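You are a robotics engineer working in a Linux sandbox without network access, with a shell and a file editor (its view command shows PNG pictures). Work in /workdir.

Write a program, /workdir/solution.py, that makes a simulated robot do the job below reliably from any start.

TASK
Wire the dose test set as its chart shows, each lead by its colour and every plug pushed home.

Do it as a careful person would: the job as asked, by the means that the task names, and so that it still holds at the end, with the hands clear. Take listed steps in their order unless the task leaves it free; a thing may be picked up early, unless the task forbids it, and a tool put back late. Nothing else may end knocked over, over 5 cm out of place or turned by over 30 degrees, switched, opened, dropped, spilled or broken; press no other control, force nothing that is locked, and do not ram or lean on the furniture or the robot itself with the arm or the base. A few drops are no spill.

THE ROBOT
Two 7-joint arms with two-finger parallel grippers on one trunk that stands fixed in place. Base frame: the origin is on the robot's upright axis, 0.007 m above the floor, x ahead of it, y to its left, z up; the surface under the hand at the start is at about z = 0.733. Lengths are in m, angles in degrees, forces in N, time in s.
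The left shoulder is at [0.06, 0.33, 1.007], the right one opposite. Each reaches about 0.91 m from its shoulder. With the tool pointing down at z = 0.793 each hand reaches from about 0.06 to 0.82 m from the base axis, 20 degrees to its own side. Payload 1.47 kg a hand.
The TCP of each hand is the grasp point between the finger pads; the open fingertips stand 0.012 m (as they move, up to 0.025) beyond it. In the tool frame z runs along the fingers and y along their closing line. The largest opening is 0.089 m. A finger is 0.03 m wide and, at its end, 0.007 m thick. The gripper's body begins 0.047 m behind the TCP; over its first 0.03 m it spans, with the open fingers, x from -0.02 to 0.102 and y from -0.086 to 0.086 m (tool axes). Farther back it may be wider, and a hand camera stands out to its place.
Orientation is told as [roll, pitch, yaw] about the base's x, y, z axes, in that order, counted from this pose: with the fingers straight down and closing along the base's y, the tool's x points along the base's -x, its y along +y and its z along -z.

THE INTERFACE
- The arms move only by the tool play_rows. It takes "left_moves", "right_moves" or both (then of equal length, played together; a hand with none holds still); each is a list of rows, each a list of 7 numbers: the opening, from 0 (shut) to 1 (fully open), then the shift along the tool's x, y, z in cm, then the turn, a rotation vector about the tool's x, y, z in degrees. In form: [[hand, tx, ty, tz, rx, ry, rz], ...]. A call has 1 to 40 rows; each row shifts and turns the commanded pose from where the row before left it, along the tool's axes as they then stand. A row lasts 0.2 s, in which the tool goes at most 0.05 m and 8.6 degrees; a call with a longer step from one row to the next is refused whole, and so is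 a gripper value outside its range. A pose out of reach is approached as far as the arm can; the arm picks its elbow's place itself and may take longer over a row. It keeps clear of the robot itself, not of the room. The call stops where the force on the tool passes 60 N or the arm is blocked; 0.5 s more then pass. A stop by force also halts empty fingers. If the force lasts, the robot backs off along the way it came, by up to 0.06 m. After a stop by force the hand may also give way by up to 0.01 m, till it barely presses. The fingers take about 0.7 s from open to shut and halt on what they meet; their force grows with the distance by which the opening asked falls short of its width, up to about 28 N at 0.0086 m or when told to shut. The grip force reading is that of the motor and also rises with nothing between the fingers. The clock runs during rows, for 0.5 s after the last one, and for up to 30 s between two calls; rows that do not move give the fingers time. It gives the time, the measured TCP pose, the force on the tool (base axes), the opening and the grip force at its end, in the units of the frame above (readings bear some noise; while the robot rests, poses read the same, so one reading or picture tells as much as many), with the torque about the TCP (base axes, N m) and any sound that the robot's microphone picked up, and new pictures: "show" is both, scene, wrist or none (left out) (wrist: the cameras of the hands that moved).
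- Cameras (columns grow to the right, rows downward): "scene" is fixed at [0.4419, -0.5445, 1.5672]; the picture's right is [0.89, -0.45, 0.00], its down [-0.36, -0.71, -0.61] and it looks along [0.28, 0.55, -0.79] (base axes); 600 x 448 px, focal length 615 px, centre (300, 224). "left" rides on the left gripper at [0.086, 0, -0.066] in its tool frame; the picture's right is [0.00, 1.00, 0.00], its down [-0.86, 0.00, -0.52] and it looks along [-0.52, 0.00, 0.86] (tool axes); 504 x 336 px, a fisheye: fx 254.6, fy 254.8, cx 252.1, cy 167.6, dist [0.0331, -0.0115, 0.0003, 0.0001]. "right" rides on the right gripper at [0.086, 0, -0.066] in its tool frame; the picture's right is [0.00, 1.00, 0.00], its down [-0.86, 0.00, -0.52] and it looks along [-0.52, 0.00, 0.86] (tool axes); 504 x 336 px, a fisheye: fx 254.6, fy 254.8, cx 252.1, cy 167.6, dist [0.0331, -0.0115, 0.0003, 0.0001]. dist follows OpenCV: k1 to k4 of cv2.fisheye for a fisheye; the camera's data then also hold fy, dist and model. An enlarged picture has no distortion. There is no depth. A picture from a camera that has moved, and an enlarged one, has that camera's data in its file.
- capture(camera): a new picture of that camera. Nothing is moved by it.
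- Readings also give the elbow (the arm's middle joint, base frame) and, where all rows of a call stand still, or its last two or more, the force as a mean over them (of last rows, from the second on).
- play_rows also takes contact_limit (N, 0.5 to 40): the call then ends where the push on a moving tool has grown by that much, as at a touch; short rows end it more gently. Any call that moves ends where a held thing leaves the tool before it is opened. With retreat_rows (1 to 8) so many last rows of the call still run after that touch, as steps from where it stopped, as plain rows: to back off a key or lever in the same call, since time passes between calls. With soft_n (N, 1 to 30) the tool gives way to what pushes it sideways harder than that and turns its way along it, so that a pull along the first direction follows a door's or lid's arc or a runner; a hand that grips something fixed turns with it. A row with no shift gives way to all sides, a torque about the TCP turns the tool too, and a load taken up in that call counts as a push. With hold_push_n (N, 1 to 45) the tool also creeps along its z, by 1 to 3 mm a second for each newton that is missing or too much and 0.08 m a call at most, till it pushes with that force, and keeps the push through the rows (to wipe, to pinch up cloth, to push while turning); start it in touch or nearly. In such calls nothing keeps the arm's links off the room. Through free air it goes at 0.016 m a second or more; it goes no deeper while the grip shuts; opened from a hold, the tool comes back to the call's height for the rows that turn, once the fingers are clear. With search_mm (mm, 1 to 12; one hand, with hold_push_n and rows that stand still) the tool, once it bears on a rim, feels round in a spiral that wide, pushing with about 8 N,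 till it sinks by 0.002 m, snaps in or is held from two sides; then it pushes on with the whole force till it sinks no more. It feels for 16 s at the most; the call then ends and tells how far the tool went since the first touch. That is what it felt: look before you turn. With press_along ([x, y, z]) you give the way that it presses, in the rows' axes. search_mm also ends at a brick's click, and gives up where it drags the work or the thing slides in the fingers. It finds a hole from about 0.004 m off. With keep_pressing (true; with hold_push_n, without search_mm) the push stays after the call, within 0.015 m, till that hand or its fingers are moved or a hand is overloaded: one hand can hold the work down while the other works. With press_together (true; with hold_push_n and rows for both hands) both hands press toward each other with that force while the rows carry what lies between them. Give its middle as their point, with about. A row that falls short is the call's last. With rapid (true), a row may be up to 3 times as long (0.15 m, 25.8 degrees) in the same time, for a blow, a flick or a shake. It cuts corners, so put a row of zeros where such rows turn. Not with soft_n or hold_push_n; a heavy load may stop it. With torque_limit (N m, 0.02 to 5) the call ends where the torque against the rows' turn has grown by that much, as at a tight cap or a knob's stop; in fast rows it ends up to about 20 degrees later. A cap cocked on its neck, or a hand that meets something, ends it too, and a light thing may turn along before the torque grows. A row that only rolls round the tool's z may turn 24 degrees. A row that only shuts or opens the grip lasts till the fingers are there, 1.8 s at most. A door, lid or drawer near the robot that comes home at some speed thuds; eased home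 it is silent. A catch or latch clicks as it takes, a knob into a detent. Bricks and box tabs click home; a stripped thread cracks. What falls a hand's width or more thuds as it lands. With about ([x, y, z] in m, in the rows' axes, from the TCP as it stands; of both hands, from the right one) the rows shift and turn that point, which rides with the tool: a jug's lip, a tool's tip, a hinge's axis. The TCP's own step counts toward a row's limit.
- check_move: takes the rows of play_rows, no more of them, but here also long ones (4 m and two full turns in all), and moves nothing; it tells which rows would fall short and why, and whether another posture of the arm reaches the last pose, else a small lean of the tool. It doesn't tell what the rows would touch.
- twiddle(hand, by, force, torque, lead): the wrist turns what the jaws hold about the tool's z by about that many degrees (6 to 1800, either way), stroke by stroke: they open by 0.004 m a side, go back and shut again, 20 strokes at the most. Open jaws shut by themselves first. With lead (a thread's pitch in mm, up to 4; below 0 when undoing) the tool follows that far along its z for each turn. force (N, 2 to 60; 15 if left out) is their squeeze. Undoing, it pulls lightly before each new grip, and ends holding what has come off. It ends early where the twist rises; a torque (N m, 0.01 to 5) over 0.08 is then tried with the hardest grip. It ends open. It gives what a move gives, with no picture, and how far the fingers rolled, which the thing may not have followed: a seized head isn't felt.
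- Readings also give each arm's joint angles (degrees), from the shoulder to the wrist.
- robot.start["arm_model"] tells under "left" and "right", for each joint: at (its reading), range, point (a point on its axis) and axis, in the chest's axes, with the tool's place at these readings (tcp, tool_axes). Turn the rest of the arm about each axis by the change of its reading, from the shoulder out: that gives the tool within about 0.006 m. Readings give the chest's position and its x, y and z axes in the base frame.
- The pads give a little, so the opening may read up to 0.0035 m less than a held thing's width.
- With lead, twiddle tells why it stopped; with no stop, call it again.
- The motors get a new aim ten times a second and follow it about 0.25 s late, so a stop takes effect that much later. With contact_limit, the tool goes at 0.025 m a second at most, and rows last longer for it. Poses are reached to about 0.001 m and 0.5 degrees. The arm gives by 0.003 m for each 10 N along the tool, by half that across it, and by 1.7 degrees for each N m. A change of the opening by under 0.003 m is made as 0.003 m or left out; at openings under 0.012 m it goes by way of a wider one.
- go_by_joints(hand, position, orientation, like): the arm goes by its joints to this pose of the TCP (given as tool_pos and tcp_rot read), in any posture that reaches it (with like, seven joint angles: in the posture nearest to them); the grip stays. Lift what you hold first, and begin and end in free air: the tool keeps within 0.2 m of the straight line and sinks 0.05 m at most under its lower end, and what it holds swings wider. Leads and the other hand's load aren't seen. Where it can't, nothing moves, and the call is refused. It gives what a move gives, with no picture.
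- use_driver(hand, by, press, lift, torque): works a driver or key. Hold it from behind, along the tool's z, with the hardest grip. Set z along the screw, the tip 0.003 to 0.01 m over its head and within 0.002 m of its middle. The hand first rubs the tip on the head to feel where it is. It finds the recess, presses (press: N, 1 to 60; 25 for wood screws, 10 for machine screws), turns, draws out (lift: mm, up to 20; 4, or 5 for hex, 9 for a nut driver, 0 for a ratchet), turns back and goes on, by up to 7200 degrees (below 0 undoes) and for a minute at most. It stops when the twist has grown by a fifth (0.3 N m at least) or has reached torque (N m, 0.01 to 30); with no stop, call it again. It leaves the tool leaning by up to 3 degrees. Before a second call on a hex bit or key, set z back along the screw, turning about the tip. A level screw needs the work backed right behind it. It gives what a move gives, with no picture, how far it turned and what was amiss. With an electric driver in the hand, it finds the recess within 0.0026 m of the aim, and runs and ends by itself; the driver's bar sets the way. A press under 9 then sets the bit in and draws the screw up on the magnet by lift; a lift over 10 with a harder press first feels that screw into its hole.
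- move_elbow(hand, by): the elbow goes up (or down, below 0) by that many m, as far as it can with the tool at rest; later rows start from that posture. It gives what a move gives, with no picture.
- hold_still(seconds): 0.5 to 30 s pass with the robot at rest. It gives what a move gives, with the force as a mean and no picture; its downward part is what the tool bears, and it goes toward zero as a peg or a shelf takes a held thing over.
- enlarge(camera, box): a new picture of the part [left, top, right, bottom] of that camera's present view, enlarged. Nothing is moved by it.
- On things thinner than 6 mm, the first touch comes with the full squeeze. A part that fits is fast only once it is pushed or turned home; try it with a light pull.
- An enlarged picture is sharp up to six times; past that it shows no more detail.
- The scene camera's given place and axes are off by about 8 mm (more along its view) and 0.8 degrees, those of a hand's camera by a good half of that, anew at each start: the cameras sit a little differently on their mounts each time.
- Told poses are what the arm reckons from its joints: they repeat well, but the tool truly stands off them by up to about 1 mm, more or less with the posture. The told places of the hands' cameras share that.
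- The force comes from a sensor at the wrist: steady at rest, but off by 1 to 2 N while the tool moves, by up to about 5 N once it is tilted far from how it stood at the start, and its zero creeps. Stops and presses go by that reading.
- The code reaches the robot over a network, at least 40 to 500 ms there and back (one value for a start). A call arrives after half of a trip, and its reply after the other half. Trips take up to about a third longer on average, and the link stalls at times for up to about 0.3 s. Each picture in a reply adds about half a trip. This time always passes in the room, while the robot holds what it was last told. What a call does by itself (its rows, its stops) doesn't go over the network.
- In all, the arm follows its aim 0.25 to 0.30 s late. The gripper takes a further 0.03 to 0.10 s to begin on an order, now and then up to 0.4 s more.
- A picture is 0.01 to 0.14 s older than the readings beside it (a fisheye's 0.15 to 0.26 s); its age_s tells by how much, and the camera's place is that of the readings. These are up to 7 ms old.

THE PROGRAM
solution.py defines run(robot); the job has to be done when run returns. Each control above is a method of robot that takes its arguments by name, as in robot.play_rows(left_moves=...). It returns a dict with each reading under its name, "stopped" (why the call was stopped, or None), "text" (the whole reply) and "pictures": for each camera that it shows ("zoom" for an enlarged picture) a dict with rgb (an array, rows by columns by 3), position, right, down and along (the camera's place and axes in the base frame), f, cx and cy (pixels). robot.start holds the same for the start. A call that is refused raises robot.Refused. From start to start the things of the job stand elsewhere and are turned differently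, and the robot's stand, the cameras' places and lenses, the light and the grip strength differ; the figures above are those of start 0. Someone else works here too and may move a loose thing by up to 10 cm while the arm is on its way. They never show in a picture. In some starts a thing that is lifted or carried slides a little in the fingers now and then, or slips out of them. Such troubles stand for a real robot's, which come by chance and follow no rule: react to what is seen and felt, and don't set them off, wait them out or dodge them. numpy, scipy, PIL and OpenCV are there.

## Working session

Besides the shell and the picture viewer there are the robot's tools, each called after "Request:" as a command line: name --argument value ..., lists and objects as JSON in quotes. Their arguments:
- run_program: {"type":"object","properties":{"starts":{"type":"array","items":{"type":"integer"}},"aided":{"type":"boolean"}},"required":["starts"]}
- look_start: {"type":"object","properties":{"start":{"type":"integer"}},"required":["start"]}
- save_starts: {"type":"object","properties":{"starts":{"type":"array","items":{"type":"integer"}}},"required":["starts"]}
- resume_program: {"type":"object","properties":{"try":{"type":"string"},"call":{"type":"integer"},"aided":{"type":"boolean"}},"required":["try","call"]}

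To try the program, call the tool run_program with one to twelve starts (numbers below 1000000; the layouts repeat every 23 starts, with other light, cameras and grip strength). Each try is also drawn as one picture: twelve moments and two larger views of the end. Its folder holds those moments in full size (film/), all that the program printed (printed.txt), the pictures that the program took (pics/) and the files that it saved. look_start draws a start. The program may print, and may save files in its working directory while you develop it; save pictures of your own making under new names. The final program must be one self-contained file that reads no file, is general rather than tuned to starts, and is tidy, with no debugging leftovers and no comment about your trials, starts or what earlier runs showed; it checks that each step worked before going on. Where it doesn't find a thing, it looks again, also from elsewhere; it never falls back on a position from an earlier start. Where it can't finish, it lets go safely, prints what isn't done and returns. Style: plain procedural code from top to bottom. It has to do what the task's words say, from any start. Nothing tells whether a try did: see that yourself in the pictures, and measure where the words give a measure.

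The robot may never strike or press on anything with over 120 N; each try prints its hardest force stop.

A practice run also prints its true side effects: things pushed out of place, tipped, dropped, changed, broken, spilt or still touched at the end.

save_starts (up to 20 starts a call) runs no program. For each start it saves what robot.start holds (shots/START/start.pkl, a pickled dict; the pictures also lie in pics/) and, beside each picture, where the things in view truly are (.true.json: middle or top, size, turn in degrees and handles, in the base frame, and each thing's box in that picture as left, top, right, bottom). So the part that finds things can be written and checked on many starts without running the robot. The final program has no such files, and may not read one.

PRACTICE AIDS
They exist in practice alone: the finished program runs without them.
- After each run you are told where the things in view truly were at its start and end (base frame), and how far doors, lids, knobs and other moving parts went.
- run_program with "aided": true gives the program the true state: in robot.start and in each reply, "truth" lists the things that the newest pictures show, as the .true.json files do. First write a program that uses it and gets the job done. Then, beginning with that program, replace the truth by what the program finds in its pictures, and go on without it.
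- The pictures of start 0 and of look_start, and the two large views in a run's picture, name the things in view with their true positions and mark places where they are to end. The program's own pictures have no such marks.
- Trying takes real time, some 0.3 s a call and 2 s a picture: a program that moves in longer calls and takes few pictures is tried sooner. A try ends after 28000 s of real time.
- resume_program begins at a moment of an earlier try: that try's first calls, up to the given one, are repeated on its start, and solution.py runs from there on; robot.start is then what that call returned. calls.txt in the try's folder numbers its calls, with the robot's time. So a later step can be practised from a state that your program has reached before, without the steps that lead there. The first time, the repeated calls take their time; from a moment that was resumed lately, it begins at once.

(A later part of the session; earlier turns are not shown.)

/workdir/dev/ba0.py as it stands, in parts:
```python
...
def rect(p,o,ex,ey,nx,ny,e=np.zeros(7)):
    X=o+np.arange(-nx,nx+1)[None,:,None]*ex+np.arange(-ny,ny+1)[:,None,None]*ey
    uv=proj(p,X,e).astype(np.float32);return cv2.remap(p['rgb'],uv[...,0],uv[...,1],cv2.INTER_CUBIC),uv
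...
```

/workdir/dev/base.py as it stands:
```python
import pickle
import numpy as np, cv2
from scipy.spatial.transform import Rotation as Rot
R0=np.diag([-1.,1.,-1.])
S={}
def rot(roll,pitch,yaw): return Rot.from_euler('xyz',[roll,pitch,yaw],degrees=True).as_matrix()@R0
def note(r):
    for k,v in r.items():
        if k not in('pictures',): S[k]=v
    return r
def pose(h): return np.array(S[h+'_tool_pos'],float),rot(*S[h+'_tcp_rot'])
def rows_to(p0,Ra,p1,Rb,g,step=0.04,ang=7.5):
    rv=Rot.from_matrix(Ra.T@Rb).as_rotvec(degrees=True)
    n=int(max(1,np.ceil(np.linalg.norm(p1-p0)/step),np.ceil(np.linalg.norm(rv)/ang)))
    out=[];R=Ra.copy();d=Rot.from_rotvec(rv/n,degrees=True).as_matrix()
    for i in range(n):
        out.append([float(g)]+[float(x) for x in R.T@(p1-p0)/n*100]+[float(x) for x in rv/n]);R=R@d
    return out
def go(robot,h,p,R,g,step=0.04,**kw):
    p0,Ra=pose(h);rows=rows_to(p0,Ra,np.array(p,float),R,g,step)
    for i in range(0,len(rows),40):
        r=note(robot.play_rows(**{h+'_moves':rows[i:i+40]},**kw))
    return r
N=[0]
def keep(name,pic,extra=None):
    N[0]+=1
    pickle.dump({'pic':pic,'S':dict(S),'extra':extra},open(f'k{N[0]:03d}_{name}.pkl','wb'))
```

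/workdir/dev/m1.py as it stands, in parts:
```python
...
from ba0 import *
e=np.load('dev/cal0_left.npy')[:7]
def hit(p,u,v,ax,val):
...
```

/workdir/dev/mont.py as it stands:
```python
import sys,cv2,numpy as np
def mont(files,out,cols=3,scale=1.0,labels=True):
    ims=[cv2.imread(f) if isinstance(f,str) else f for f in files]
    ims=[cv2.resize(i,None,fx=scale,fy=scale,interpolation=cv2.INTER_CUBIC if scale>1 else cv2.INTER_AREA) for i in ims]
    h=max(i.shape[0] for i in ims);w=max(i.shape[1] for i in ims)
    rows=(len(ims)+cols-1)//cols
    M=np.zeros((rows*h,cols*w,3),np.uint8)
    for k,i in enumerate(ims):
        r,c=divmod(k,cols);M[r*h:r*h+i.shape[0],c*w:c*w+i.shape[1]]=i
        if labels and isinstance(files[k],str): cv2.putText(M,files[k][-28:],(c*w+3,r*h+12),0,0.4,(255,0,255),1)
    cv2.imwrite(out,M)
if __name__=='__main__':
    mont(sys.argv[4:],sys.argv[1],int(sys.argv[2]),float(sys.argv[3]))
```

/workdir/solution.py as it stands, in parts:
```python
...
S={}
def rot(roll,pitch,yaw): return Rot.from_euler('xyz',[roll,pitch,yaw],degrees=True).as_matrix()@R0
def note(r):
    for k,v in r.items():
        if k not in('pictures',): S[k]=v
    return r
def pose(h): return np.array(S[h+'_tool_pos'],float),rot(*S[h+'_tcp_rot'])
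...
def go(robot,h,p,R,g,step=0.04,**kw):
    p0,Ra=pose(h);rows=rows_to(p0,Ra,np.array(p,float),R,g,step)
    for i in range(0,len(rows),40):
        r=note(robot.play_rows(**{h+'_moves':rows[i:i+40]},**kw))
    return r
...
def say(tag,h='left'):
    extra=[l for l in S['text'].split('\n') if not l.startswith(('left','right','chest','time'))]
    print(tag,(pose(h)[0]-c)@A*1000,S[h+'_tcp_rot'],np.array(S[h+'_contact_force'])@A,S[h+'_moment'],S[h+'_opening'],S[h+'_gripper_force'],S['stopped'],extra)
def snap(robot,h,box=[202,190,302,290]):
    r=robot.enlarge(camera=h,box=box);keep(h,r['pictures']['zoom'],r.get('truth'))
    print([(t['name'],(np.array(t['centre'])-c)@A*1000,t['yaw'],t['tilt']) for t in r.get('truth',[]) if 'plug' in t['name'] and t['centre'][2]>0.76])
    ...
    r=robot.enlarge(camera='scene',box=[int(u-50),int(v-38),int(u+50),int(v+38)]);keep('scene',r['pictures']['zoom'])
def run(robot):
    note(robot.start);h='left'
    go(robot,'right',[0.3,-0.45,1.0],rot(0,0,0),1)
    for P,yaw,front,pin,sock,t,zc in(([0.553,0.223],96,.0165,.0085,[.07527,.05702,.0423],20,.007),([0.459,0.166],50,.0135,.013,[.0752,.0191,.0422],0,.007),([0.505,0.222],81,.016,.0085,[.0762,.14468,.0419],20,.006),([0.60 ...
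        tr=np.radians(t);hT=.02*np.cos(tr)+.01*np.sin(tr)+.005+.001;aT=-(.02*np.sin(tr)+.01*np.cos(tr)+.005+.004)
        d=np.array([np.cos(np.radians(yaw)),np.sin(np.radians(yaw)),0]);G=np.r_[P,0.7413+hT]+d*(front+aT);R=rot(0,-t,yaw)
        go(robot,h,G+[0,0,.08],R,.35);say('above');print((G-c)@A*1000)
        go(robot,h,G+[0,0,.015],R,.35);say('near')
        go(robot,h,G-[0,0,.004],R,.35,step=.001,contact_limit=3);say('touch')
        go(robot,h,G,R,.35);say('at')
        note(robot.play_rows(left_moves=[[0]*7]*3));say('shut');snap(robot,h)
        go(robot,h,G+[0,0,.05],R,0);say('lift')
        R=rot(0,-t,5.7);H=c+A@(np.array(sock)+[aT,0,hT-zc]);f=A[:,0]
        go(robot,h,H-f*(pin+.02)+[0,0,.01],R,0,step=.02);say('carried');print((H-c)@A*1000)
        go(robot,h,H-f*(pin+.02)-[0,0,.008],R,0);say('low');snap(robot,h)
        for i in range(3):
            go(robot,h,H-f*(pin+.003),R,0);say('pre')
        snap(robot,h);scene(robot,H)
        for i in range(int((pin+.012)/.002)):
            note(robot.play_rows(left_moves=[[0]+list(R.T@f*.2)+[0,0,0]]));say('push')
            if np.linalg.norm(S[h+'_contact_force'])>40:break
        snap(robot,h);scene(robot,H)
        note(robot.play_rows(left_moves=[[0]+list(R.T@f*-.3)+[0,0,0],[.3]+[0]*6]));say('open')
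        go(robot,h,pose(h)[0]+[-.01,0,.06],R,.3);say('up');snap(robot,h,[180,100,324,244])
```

View /workdir/view/a.png

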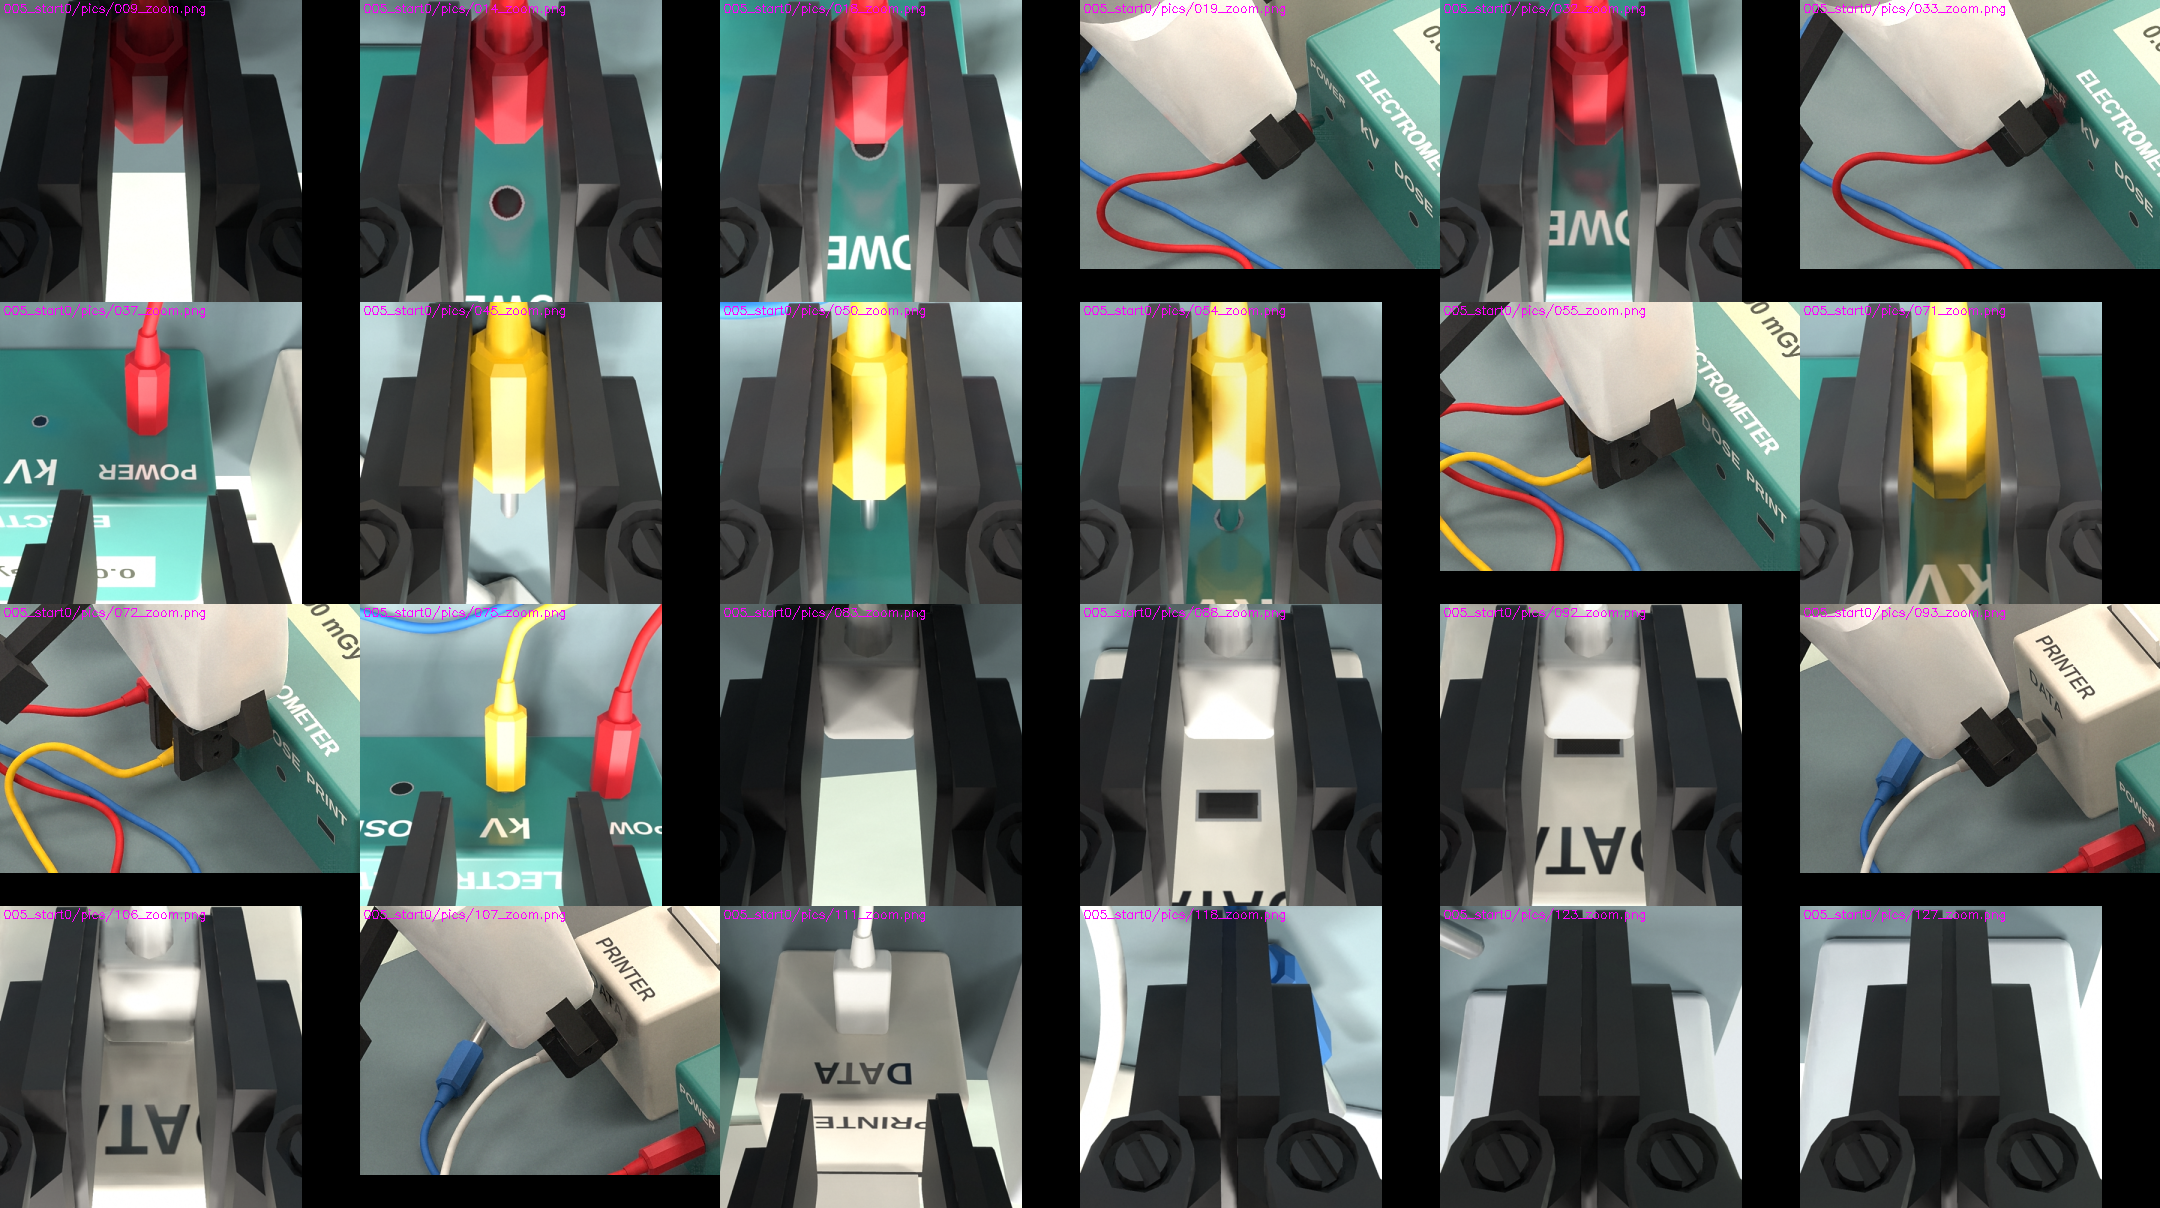

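View /workdir/runs/005_start0/film.png

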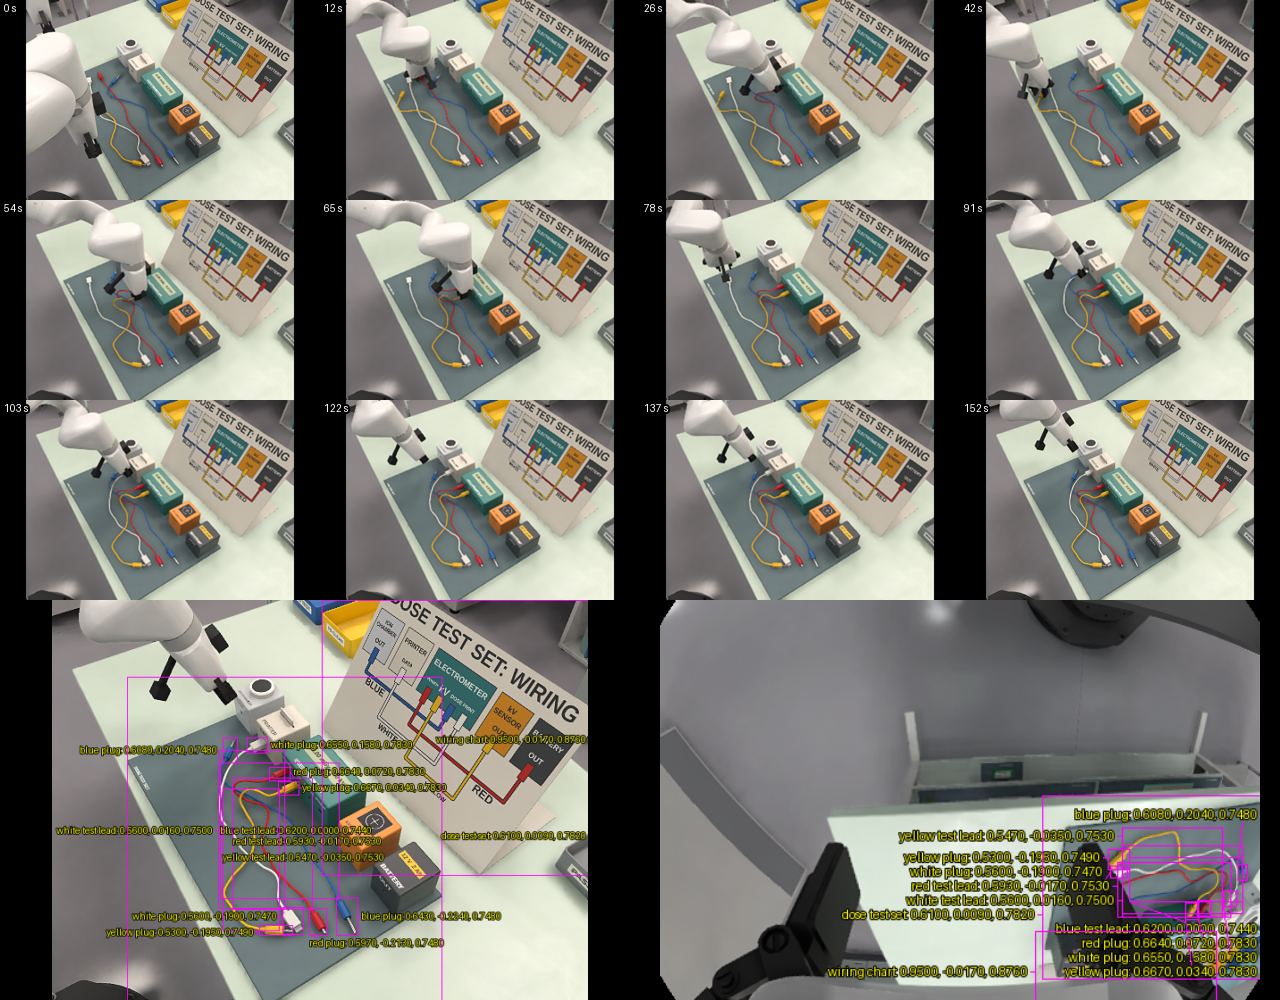

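```bash
cd /workdir; grep -m1 touch runs/005_start0/printed.txt; python3 - <<'E'
s=open('solution.py').read()
s=s[:s.index('def run(robot)')]
open('dev/exp_head.py','w').write(s)
s+='''
def run(robot):
    note(robot.start);h='left'
    go(robot,'right',[0.3,-0.45,1.0],rot(0,0,0),1)
    for mode,(P,yaw,front,pin,sock,t,zc) in enumerate((([0.6025,0.180],32,.005,.03,[.0763,.2445,.0421],20,.007),([0.459,0.166],50,.0135,.013,[.0752,.0191,.0422],20,.007))):
        tr=np.radians(t);hT=.02*np.cos(tr)+.01*np.sin(tr)+.005+.002;aT=-(.02*np.sin(tr)+.01*np.cos(tr)+.005+.002)
        d=np.array([np.cos(np.radians(yaw)),np.sin(np.radians(yaw)),0]);G=np.r_[P,0.7413+hT]+d*(front+aT);R=rot(0,-t,yaw)
        go(robot,h,G+[0,0,.08],R,.35);say('above');print((G-c)@A*1000)
        go(robot,h,G+[0,0,.015],R,.35);say('near')
        go(robot,h,G,R,.35);say('at')
        note(robot.play_rows(left_moves=[[0]*7]*3));say('shut');snap(robot,h)
        go(robot,h,G+[0,0,.05],R,0);say('lift');snap(robot,h)
        R=rot(0,-t,5.7);H=c+A@(np.array(sock)+[aT,0,hT-zc]);f=A[:,0]
        go(robot,h,H-f*(pin+.02)+[0,0,.01],R,0,step=.02);say('carried');print((H-c)@A*1000)
        go(robot,h,H-f*(pin+.003),R,0);say('pre')
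        snap(robot,h)
        if mode==0:
            note(robot.play_rows(left_moves=[[0]*7]*5,hold_push_n=15,search_mm=3,press_along=list(R.T@f)));say('search');print(S['time']);snap(robot,h)
            for F in (15,20,25,30):
                note(robot.play_rows(left_moves=[[0]*7]*10,hold_push_n=F,soft_n=1,press_along=list(R.T@f)));say('soft%d'%F);print(S['time']);snap(robot,h)
        else:
            note(robot.play_rows(left_moves=[[0]+list(R.T@f*.1)+[0,0,0]]*20,contact_limit=5));say('contact');snap(robot,h)
            for F in (10,15,20,25,30,35,40,45):
                note(robot.play_rows(left_moves=[[0]*7]*10,hold_push_n=F,soft_n=2,press_along=list(R.T@f)));say('soft%d'%F);print(S['time']);snap(robot,h)
        note(robot.hold_still(seconds=1));say('still')
        for i in range(10):
            if np.array(S[h+'_contact_force'])@f>-3:break
            note(robot.play_rows(left_moves=[[0]+list(R.T@f*-.15)+[0,0,0]]));say('ease')
        note(robot.play_rows(left_moves=[[.3]+[0]*6]));say('open')
        go(robot,h,pose(h)[0]+[-.01,0,.06],R,.3);say('up');snap(robot,h,[180,100,324,244])
'''
open('solution.py','w').write(s)
E
```

```text
touch [-33.45 209.85  28.9 ] [-0.1, -20.0, 96.0] [-0.37  0.34 -0.4 ] [0.01, -0.04, -0.03] 0.0308 0.0 stopped in row 19 (left hand): the force on the tool changed by as much as was asked; the commanded pose now lies on the row's line, as far along as the tool got ["stopped in row 19 (left hand): the force on the tool changed by as much as was asked; the commanded pose now lies on the row's line, as far along as the tool got"]
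```

Request:
run_program --starts '[0]' --aided true

```text
start 0: the program ran to its end; ended at 93 s after 67 calls; force stops 0; side effects: none; picture: runs/006_start0/film.png
truly, at the start (base frame, m): blue test lead middle [0.61, -0.001, 0.745]; blue plug middle [0.603, 0.179, 0.748], turned -58.0 degrees; blue plug middle [0.644, -0.219, 0.748], turned -174.0 degrees; red test lead middle [0.575, 0.005, 0.744]; red plug middle [0.553, 0.223, 0.748], turned 6.0 degrees; red plug middle [0.596, -0.213, 0.748], turned -174.0 degrees; white test lead middle [0.523, 0.014, 0.744]; white plug middle [0.505, 0.222, 0.747], turned -9.0 degrees; white plug middle [0.558, -0.187, 0.747], turned -169.0 degrees; yellow test lead middle [0.485, -0.004, 0.746]; yellow plug middle [0.459, 0.166, 0.748], turned -40.0 degrees; yellow plug middle [0.533, -0.189, 0.748], turned -131.0 degrees; dose test set middle [0.609, 0.009, 0.782], turned -84.0 degrees
truly, at the end (base frame, m): blue test lead middle [0.684, 0.102, 0.755]; blue plug middle [0.759, 0.273, 0.783], turned -86.0 degrees; blue plug middle [0.712, -0.122, 0.748], turned -167.0 degrees; red test lead middle [0.669, 0.022, 0.744]; red plug middle [0.656, 0.241, 0.748], turned 3.0 degrees; red plug middle [0.685, -0.196, 0.748], turned -176.0 degrees; white test lead middle [0.617, 0.034, 0.744]; white plug middle [0.606, 0.244, 0.747], turned -20.0 degrees; white plug middle [0.65, -0.172, 0.747], turned -173.0 degrees; yellow test lead middle [0.637, -0.013, 0.754]; yellow plug middle [0.766, 0.048, 0.783], turned -86.0 degrees; yellow plug middle [0.621, -0.177, 0.748], turned -124.0 degrees; dose test set middle [0.706, 0.025, 0.782], turned -86.0 degrees; wiring chart middle [0.983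, -0.021, 0.876], turned -86.0 degrees
 0.014 28.2 None []
64.6
[('blue plug', array([ 83.13, 245.66,  42.  ]), -85.0, 90), ('yellow plug', array([69.46, 19.85, 42.  ]), -85.0, 90)]
soft25 [49.09 21.28 64.9 ] [0.3, -17.8, 4.9] [-24.48   1.47  -0.1 ] [0.05, 0.35, -0.03] 0.014 28.3 None []
67.8
[('blue plug', array([ 84.13, 245.55,  42.  ]), -85.0, 90), ('yellow plug', array([69.46, 19.85, 42.  ]), -86.0, 90)]
soft30 [53.71 21.2  64.7 ] [0.3, -17.3, 4.6] [-29.06   0.94   0.3 ] [0.03, 0.48, -0.06] 0.014 27.3 None []
71.0
[('blue plug', array([ 84.13, 245.55,  42.  ]), -85.0, 90), ('yellow plug', array([69.46, 19.85, 42.  ]), -86.0, 90)]
soft35 [77.03 22.07 64.7 ] [0.1, -17.4, 4.5] [-20.05  -1.31  -3.1 ] [-0.06, 0.5, -0.19] 0.014 27.6 None []
74.1
[('blue plug', array([105.33, 246.34,  42.  ]), -86.0, 90), ('yellow plug', array([88.66, 20.85, 42.  ]), -86.0, 90)]
soft40 [111.25  22.39  64.4 ] [0.0, -17.2, 4.6] [-23.78  -0.52  -1.3 ] [0.02, 0.5, -0.15] 0.014 27.9 None []
77.3
[('blue plug', array([139.56, 246.76,  42.  ]), -86.0, 90), ('yellow plug', array([122.9 ,  21.27,  42.  ]), -86.0, 90)]
soft45 [149.59  23.59  64.6 ] [0.0, -17.1, 4.7] [-27.96  -0.08   0.  ] [0.0, 0.54, -0.15] 0.014 27.6 None []
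80.5
[('blue plug', array([176.77, 246.87,  42.  ]), -86.0, 90), ('yellow plug', array([160.22,  22.38,  42.  ]), -86.0, 90)]
still [149.69  23.58  64.6 ] [0.0, -17.1, 4.7] [-27.68  -0.31   0.  ] [0.0, 0.56, -0.16] 0.014 27.5 None []
ease [149.7   23.68  64.6 ] [0.0, -17.2, 4.7] [-24.16  -1.18  -1.1 ] [-0.04, 0.55, -0.18] 0.014 27.8 None []
ease [149.6   23.69  64.5 ] [-0.1, -17.4, 4.7] [-21.02  -1.91  -2.2 ] [-0.04, 0.54, -0.19] 0.014 27.8 None []
ease [149.6   23.69  64.4 ] [-0.1, -17.5, 4.8] [-17.12  -3.13  -4.4 ] [-0.06, 0.5, -0.19] 0.014 28.2 None []
ease [149.51  23.8   64.3 ] [-0.3, -17.8, 4.8] [-11.34  -5.54  -6.2 ] [-0.11, 0.38, -0.23] 0.014 27.9 None []
ease [149.42  23.91  64.3 ] [-0.3, -17.9, 4.7] [-8.1  -7.19 -7.6 ] [-0.13, 0.34, -0.26] 0.014 27.8 None []
ease [149.32  23.92  64.3 ] [-0.4, -18.1, 4.7] [-5.72 -7.54 -8.6 ] [-0.14, 0.27, -0.26] 0.014 27.9 None []
ease [149.23  24.03  64.3 ] [-0.4, -18.3, 4.8] [-2.5  -8.49 -9.6 ] [-0.13, 0.21, -0.26] 0.014 28.0 None []
open [149.3   23.72  64.4 ] [-0.4, -18.3, 4.7] [-0.54 -0.35 -1.2 ] [0.06, -0.13, 0.01] 0.0268 0.2 None []
up [144.76  33.15 131.6 ] [0.2, -21.1, 6.6] [-0.63 -0.24 -1.5 ] [0.06, -0.17, 0.01] 0.0268 0.0 None []
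[('blue plug', array([176.77, 246.87,  42.  ]), -86.0, 90), ('yellow plug', array([160.22,  22.38,  42.  ]), -86.0, 91)]
```

```bash
cd /workdir; head -75 runs/006_start0/printed.txt | cut -c1-330; P=runs/006_start0/pics; python3 dev/mont.py view/a.png 6 0.6 $(ls $P/*zoom.png | sed -n '1p;2p;3p;4p;8p;9p;10p;11p;12p;14p;21p;22p')
```

```text
above [ -4.28 163.04 110.7 ] [0.0, -19.8, 32.0] [-0.26 -0.58 -1.  ] [0.1, -0.09, 0.0] 0.0308 0.0 None []
[ -4.98 162.75  29.51]
near [ -5.42 162.76  43.4 ] [0.1, -20.3, 31.9] [-0.85 -0.41 -1.  ] [0.1, -0.15, 0.0] 0.0308 0.1 None []
at [ -5.16 162.33  30.3 ] [-0.3, -19.9, 31.9] [-0.56 -0.54 -1.2 ] [0.11, -0.11, 0.0] 0.0308 0.1 None []
shut [ -4.78 162.09  29.5 ] [-0.3, -19.9, 32.0] [-0.54 -0.35 -1.2 ] [0.1, -0.11, 0.0] 0.014 28.1 None []
[]
lift [ -5.14 163.43  79.6 ] [0.1, -19.7, 32.3] [-0.64 -0.34 -1.8 ] [0.11, -0.15, 0.0] 0.014 28.0 None []
[('blue plug', array([ 11.91, 170.69,  57.  ]), -58.0, 89)]
carried [  3.49 244.68  75.5 ] [0.5, -20.3, 5.5] [-0.46 -0.55 -1.2 ] [0.08, -0.12, 0.03] 0.014 28.0 None []
[ 53.06 244.5   64.31]
pre [ 20.35 243.41  64.1 ] [-0.3, -20.0, 5.7] [-0.74 -0.32 -1.2 ] [0.05, -0.16, 0.01] 0.014 28.0 None []
[('blue plug', array([ 38.54, 242.3 ,  41.  ]), -85.0, 89)]
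search [ 42.96 244.15  64.9 ] [0.3, -19.2, 5.6] [-0.25 -0.48 -1.5 ] [0.09, -0.14, 0.02] 0.0136 28.0 stopped in row 5 (left hand): it sank and bears again, or is held from two sides; the commanded pose is now the measured one ['the left tool went since the first touch: [0.0184, 0.0021, 0.0013]', 'stopped in row 5 (left hand): it 
18.3
[('blue plug', array([ 60.84, 243.98,  42.  ]), -84.0, 89)]
soft15 [ 46.38 244.19  64.9 ] [0.5, -18.3, 5.4] [-14.22  -0.42  -0.6 ] [0.08, -0.08, 0.05] 0.014 27.9 None []
21.5
[('blue plug', array([ 63.82, 243.66,  42.  ]), -84.0, 89)]
soft20 [ 53.52 244.24  65.  ] [0.4, -17.2, 5.3] [-16.79   0.05   0.2 ] [0.07, 0.06, 0.04] 0.014 28.2 None ['heard: snap']
24.7
[('blue plug', array([ 70.89, 243.93,  42.  ]), -84.0, 89)]
soft25 [ 55.14 244.27  65.  ] [0.3, -15.9, 5.3] [-25.07  -0.28   1.2 ] [0.04, 0.17, 0.08] 0.014 28.0 None []
27.9
[('blue plug', array([ 71.88, 243.82,  42.  ]), -84.0, 89)]
soft30 [ 67.62 246.38  64.1 ] [0.1, -15.0, 4.8] [-9.7  -0.49 -6.4 ] [0.0, 0.35, -0.24] 0.0136 27.8 None []
31.1
[('blue plug', array([ 83.13, 245.66,  42.  ]), -85.0, 90)]
still [ 67.61 246.28  64.1 ] [0.1, -15.1, 4.9] [-9.69 -0.39 -6.9 ] [-0.03, 0.34, -0.25] 0.014 28.1 None []
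ease [ 67.61 246.28  64.1 ] [0.1, -15.2, 4.9] [-6.89 -0.48 -8.  ] [0.01, 0.34, -0.2] 0.014 27.8 None []
ease [ 67.51 246.29  64.  ] [0.1, -15.3, 4.9] [-4.05 -0.28 -9.3 ] [-0.01, 0.29, -0.19] 0.014 28.1 None []
ease [ 67.51 246.29  64.  ] [0.1, -15.4, 4.9] [ -2.65  -2.24 -13.8 ] [0.05, 0.37, -0.16] 0.014 27.9 None []
open [ 67.26 247.73  64.3 ] [0.2, -15.2, 4.9] [-2.66  1.49 -1.4 ] [0.09, -0.06, 0.01] 0.0264 0.2 None []
up [ 59.18 247.37 133.  ] [0.0, -21.8, 6.2] [-0.77 -0.62 -1.  ] [0.11, -0.16, 0.03] 0.0268 0.1 None []
[('blue plug', array([ 83.13, 245.66,  42.  ]), -85.0, 90)]
above [-140.37  165.48  109.6 ] [-0.3, -20.0, 50.2] [-0.62 -0.14 -1.2 ] [0.08, -0.12, -0.02] 0.0308 0.1 None []
[-139.77  165.06   29.51]
near [-139.87  164.52   44.1 ] [0.1, -19.9, 50.1] [-0.52 -0.15 -1.2 ] [0.08, -0.11, -0.01] 0.0308 0.1 None []
at [-138.74  164.7    30.1 ] [0.0, -19.8, 50.1] [-0.59  0.16 -1.2 ] [0.02, -0.13, -0.02] 0.0308 0.1 None []
shut [-139.24  164.76   29.9 ] [0.0, -19.9, 49.8] [-0.72 -0.13 -1.1 ] [0.09, -0.12, -0.01] 0.0136 27.8 None []
[('blue plug', array([ 83.13, 245.66,  42.  ]), -85.0, 90)]
lift [-140.22  165.97   79.5 ] [0.1, -19.9, 49.8] [-0.41 -0.06 -1.6 ] [0.08, -0.09, -0.01] 0.0136 28.1 None []
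[('blue plug', array([ 83.13, 245.66,  42.  ]), -85.0, 90), ('yellow plug', array([-123.77,  180.93,   57.  ]), -40.0, 90)]
carried [20.33 18.38 74.8 ] [0.2, -20.2, 5.9] [-0.24 -0.38 -0.9 ] [0.09, -0.09, 0.01] 0.014 28.1 None []
[51.96 19.1  64.41]
pre [35.42 20.31 64.2 ] [-0.1, -19.8, 5.7] [-1.16  1.43 -1.5 ] [0.09, -0.1, 0.08] 0.014 27.7 None []
[('blue plug', array([ 83.13, 245.66,  42.  ]), -85.0, 90), ('yellow plug', array([57.42, 20.11, 42.  ]), -84.0, 91)]
contact [40.24 20.3  64.  ] [-0.1, -19.9, 5.6] [-0.7   0.98 -1.9 ] [0.08, -0.08, 0.06] 0.014 27.7 stopped in row 9 (left hand): the force on the tool changed by as much as was asked; the commanded pose now lies on the row's line, as far along as the tool got ["stopped in row 9 (left hand): the force on the tool changed by as muc
[('blue plug', array([ 83.13, 245.66,  42.  ]), -85.0, 90), ('yellow plug', array([62.39, 19.59, 41.  ]), -84.0, 91)]
soft10 [42.23 20.1  64.3 ] [0.0, -19.0, 5.6] [-9.89  1.54 -0.3 ] [0.12, 0.06, 0.05] 0.014 27.5 None []
58.2
[('blue plug', array([ 83.13, 245.66,  42.  ]), -85.0, 90), ('yellow plug', array([63.38, 19.48, 42.  ]), -83.0, 91)]
soft15 [47.92 20.6  64.8 ] [0.0, -18.7, 5.3] [-16.15   2.3    1.4 ] [0.09, 0.13, 0.03] 0.014 28.3 None ['heard: snap']
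61.4
[('blue plug', array([ 83.13, 245.66,  42.  ]), -85.0, 90), ('yellow plug', array([69.46, 19.85, 42.  ]), -84.0, 91)]
soft20 [48.37 21.06 65.1 ] [0.2, -18.2, 5.1] [-20.35   1.54   0.5 ] [0.07, 0.27, -0.01] 0.014 28.2 None []
64.6
[('blue plug', array([ 83.13, 245.66,  42.  ]), -85.0, 90), ('yellow plug', array([69.46, 19.85, 42.  ]), -85.0, 90)]
soft25 [49.09 21.28 64.9 ] [0.3, -17.8, 4.9] [-24.48   1.47  -0.1 ] [0.05, 0.35, -0.03] 0.014 28.3 None []
67.8
[('blue plug', array([ 84.13, 245.55,  42.  ]), -85.0, 90), ('yellow plug', array([69.46, 19.85, 42.  ]), -86.0, 90)]
soft30 [53.71 21.2  64.7 ] [0.3, -17.3, 4.6] [-29.06   0.94   0.3 ] [0.03, 0.48, -0.06] 0.014 27.3 None []
71.0
[('blue plug', array([ 84.13, 245.55,  42.  ]), -85.0, 90), ('yellow plug', array([69.46, 19.85, 42.  ]), -86.0, 90)]
soft35 [77.03 22.07 64.7 ] [0.1, -17.4, 4.5] [-20.05  -1.31  -3.1 ] [-0.06, 0.5, -0.19] 0.014 27.6 None []
74.1
[('blue plug', array([105.33, 246.34,  42.  ]), -86.0, 90), ('yellow plug', array([88.66, 20.85, 42.  ]), -86.0, 90)]
soft40 [111.25  22.39  64.4 ] [0.0, -17.2, 4.6] [-23.78  -0.52  -1.3 ] [0.02, 0.5, -0.15] 0.014 27.9 None []
77.3
[('blue plug', array([139.56, 246.76,  42.  ]), -86.0, 90), ('yellow plug', array([122.9 ,  21.27,  42.  ]), -86.0, 90)]
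soft45 [149.59  23.59  64.6 ] [0.0, -17.1, 4.7] [-27.96  -0.08   0.  ] [0.0, 0.54, -0.15] 0.014 27.6 None []
80.5
[('blue plug', array([176.77, 246.87,  42.  ]), -86.0, 90), ('yellow plug', array([160.22,  22.38,  42.  ]), -86.0, 90)]
still [149.69  23.58  64.6 ] [0.0, -17.1, 4.7] [-27.68  -0.31   0.  ] [0.0, 0.56, -0.16] 0.014 27.5 None []
ease [149.7   23.68  64.6 ] [0.0, -17.2, 4.7] [-24.16  -1.18  -1.1 ] [-0.04, 0.55, -0.18] 0.014 27.8 None []
ease [149.6   23.69  64.5 ] [-0.1, -17.4, 4.7] [-21.02  -1.91  -2.2 ] [-0.04, 0.54, -0.19] 0.014 27.8 None []
```

View /workdir/view/a.png

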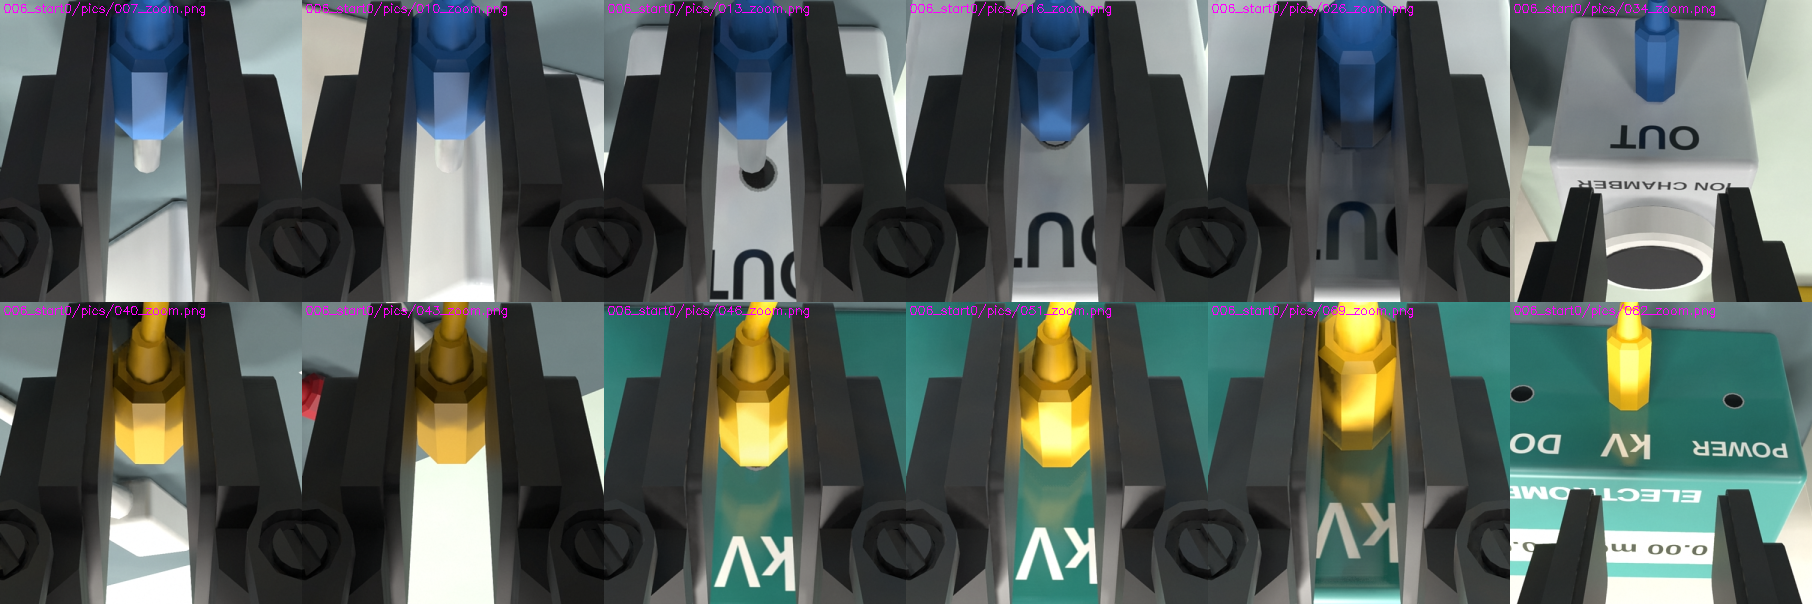

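```bash
cd /workdir; cat > dev/m2.py <<'E'
import sys;sys.path.insert(0,'dev')
from ba0 import *
e=np.load('dev/cal0_right.npy')[:7]
T=[]
def grid(im,n,step,per):
    im=im.copy()
    for k in range(0,2*n+1,step):
        cv2.line(im,(k,0),(k,2*n),(0,255,255),1);cv2.line(im,(0,k),(2*n,k),(0,255,255),1)
        cv2.putText(im,str(round((k-n)*per)),(k+2,12),0,.4,(0,0,255));cv2.putText(im,str(round((k-n)*per)),(2,k+12),0,.4,(0,0,255))
    return im
for f,ax in zip(sorted(glob.glob('runs/004_start0/k*_grip.pkl')),(1,1,0)):
    d=pickle.load(open(f,'rb'));S.update(d['S']);p,R=pose('left')
    im=rect(d['pic'],p+(R[:,1]*-0.02 if ax==0 else 0),R[:,ax]*2.5e-4,R[:,2]*2.5e-4,320,320,e)[0][...,::-1]
    T.append(grid((255*(im/255.)**.5).astype(np.uint8),320,40,.25))
e=np.load('dev/cal0_left.npy')[:7]
fs=sorted(glob.glob('runs/004_start0/k*_left.pkl'))
for n,u in((4,0),(8,.2)):
    p=pickle.load(open(fs[n],'rb'))['pic']
    T.append(grid(rect(p,c+A@[.075,u,.0755],-A[:,1]*1e-3/3,-A[:,0]*1e-3/3,300,300,e)[0][...,::-1],300,30,1/3))
p=pickle.load(open(fs[7],'rb'))['pic']
T.append(grid(rect(p,c+A@[.0755,.1,.0005],-A[:,1]*1e-3/3,-A[:,2]*1e-3/3,300,300,e)[0][...,::-1],300,30,1/3))
mont(T,'view/a.png',3,1)
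E
python3 dev/m2.py
```

```text
(no output)
```

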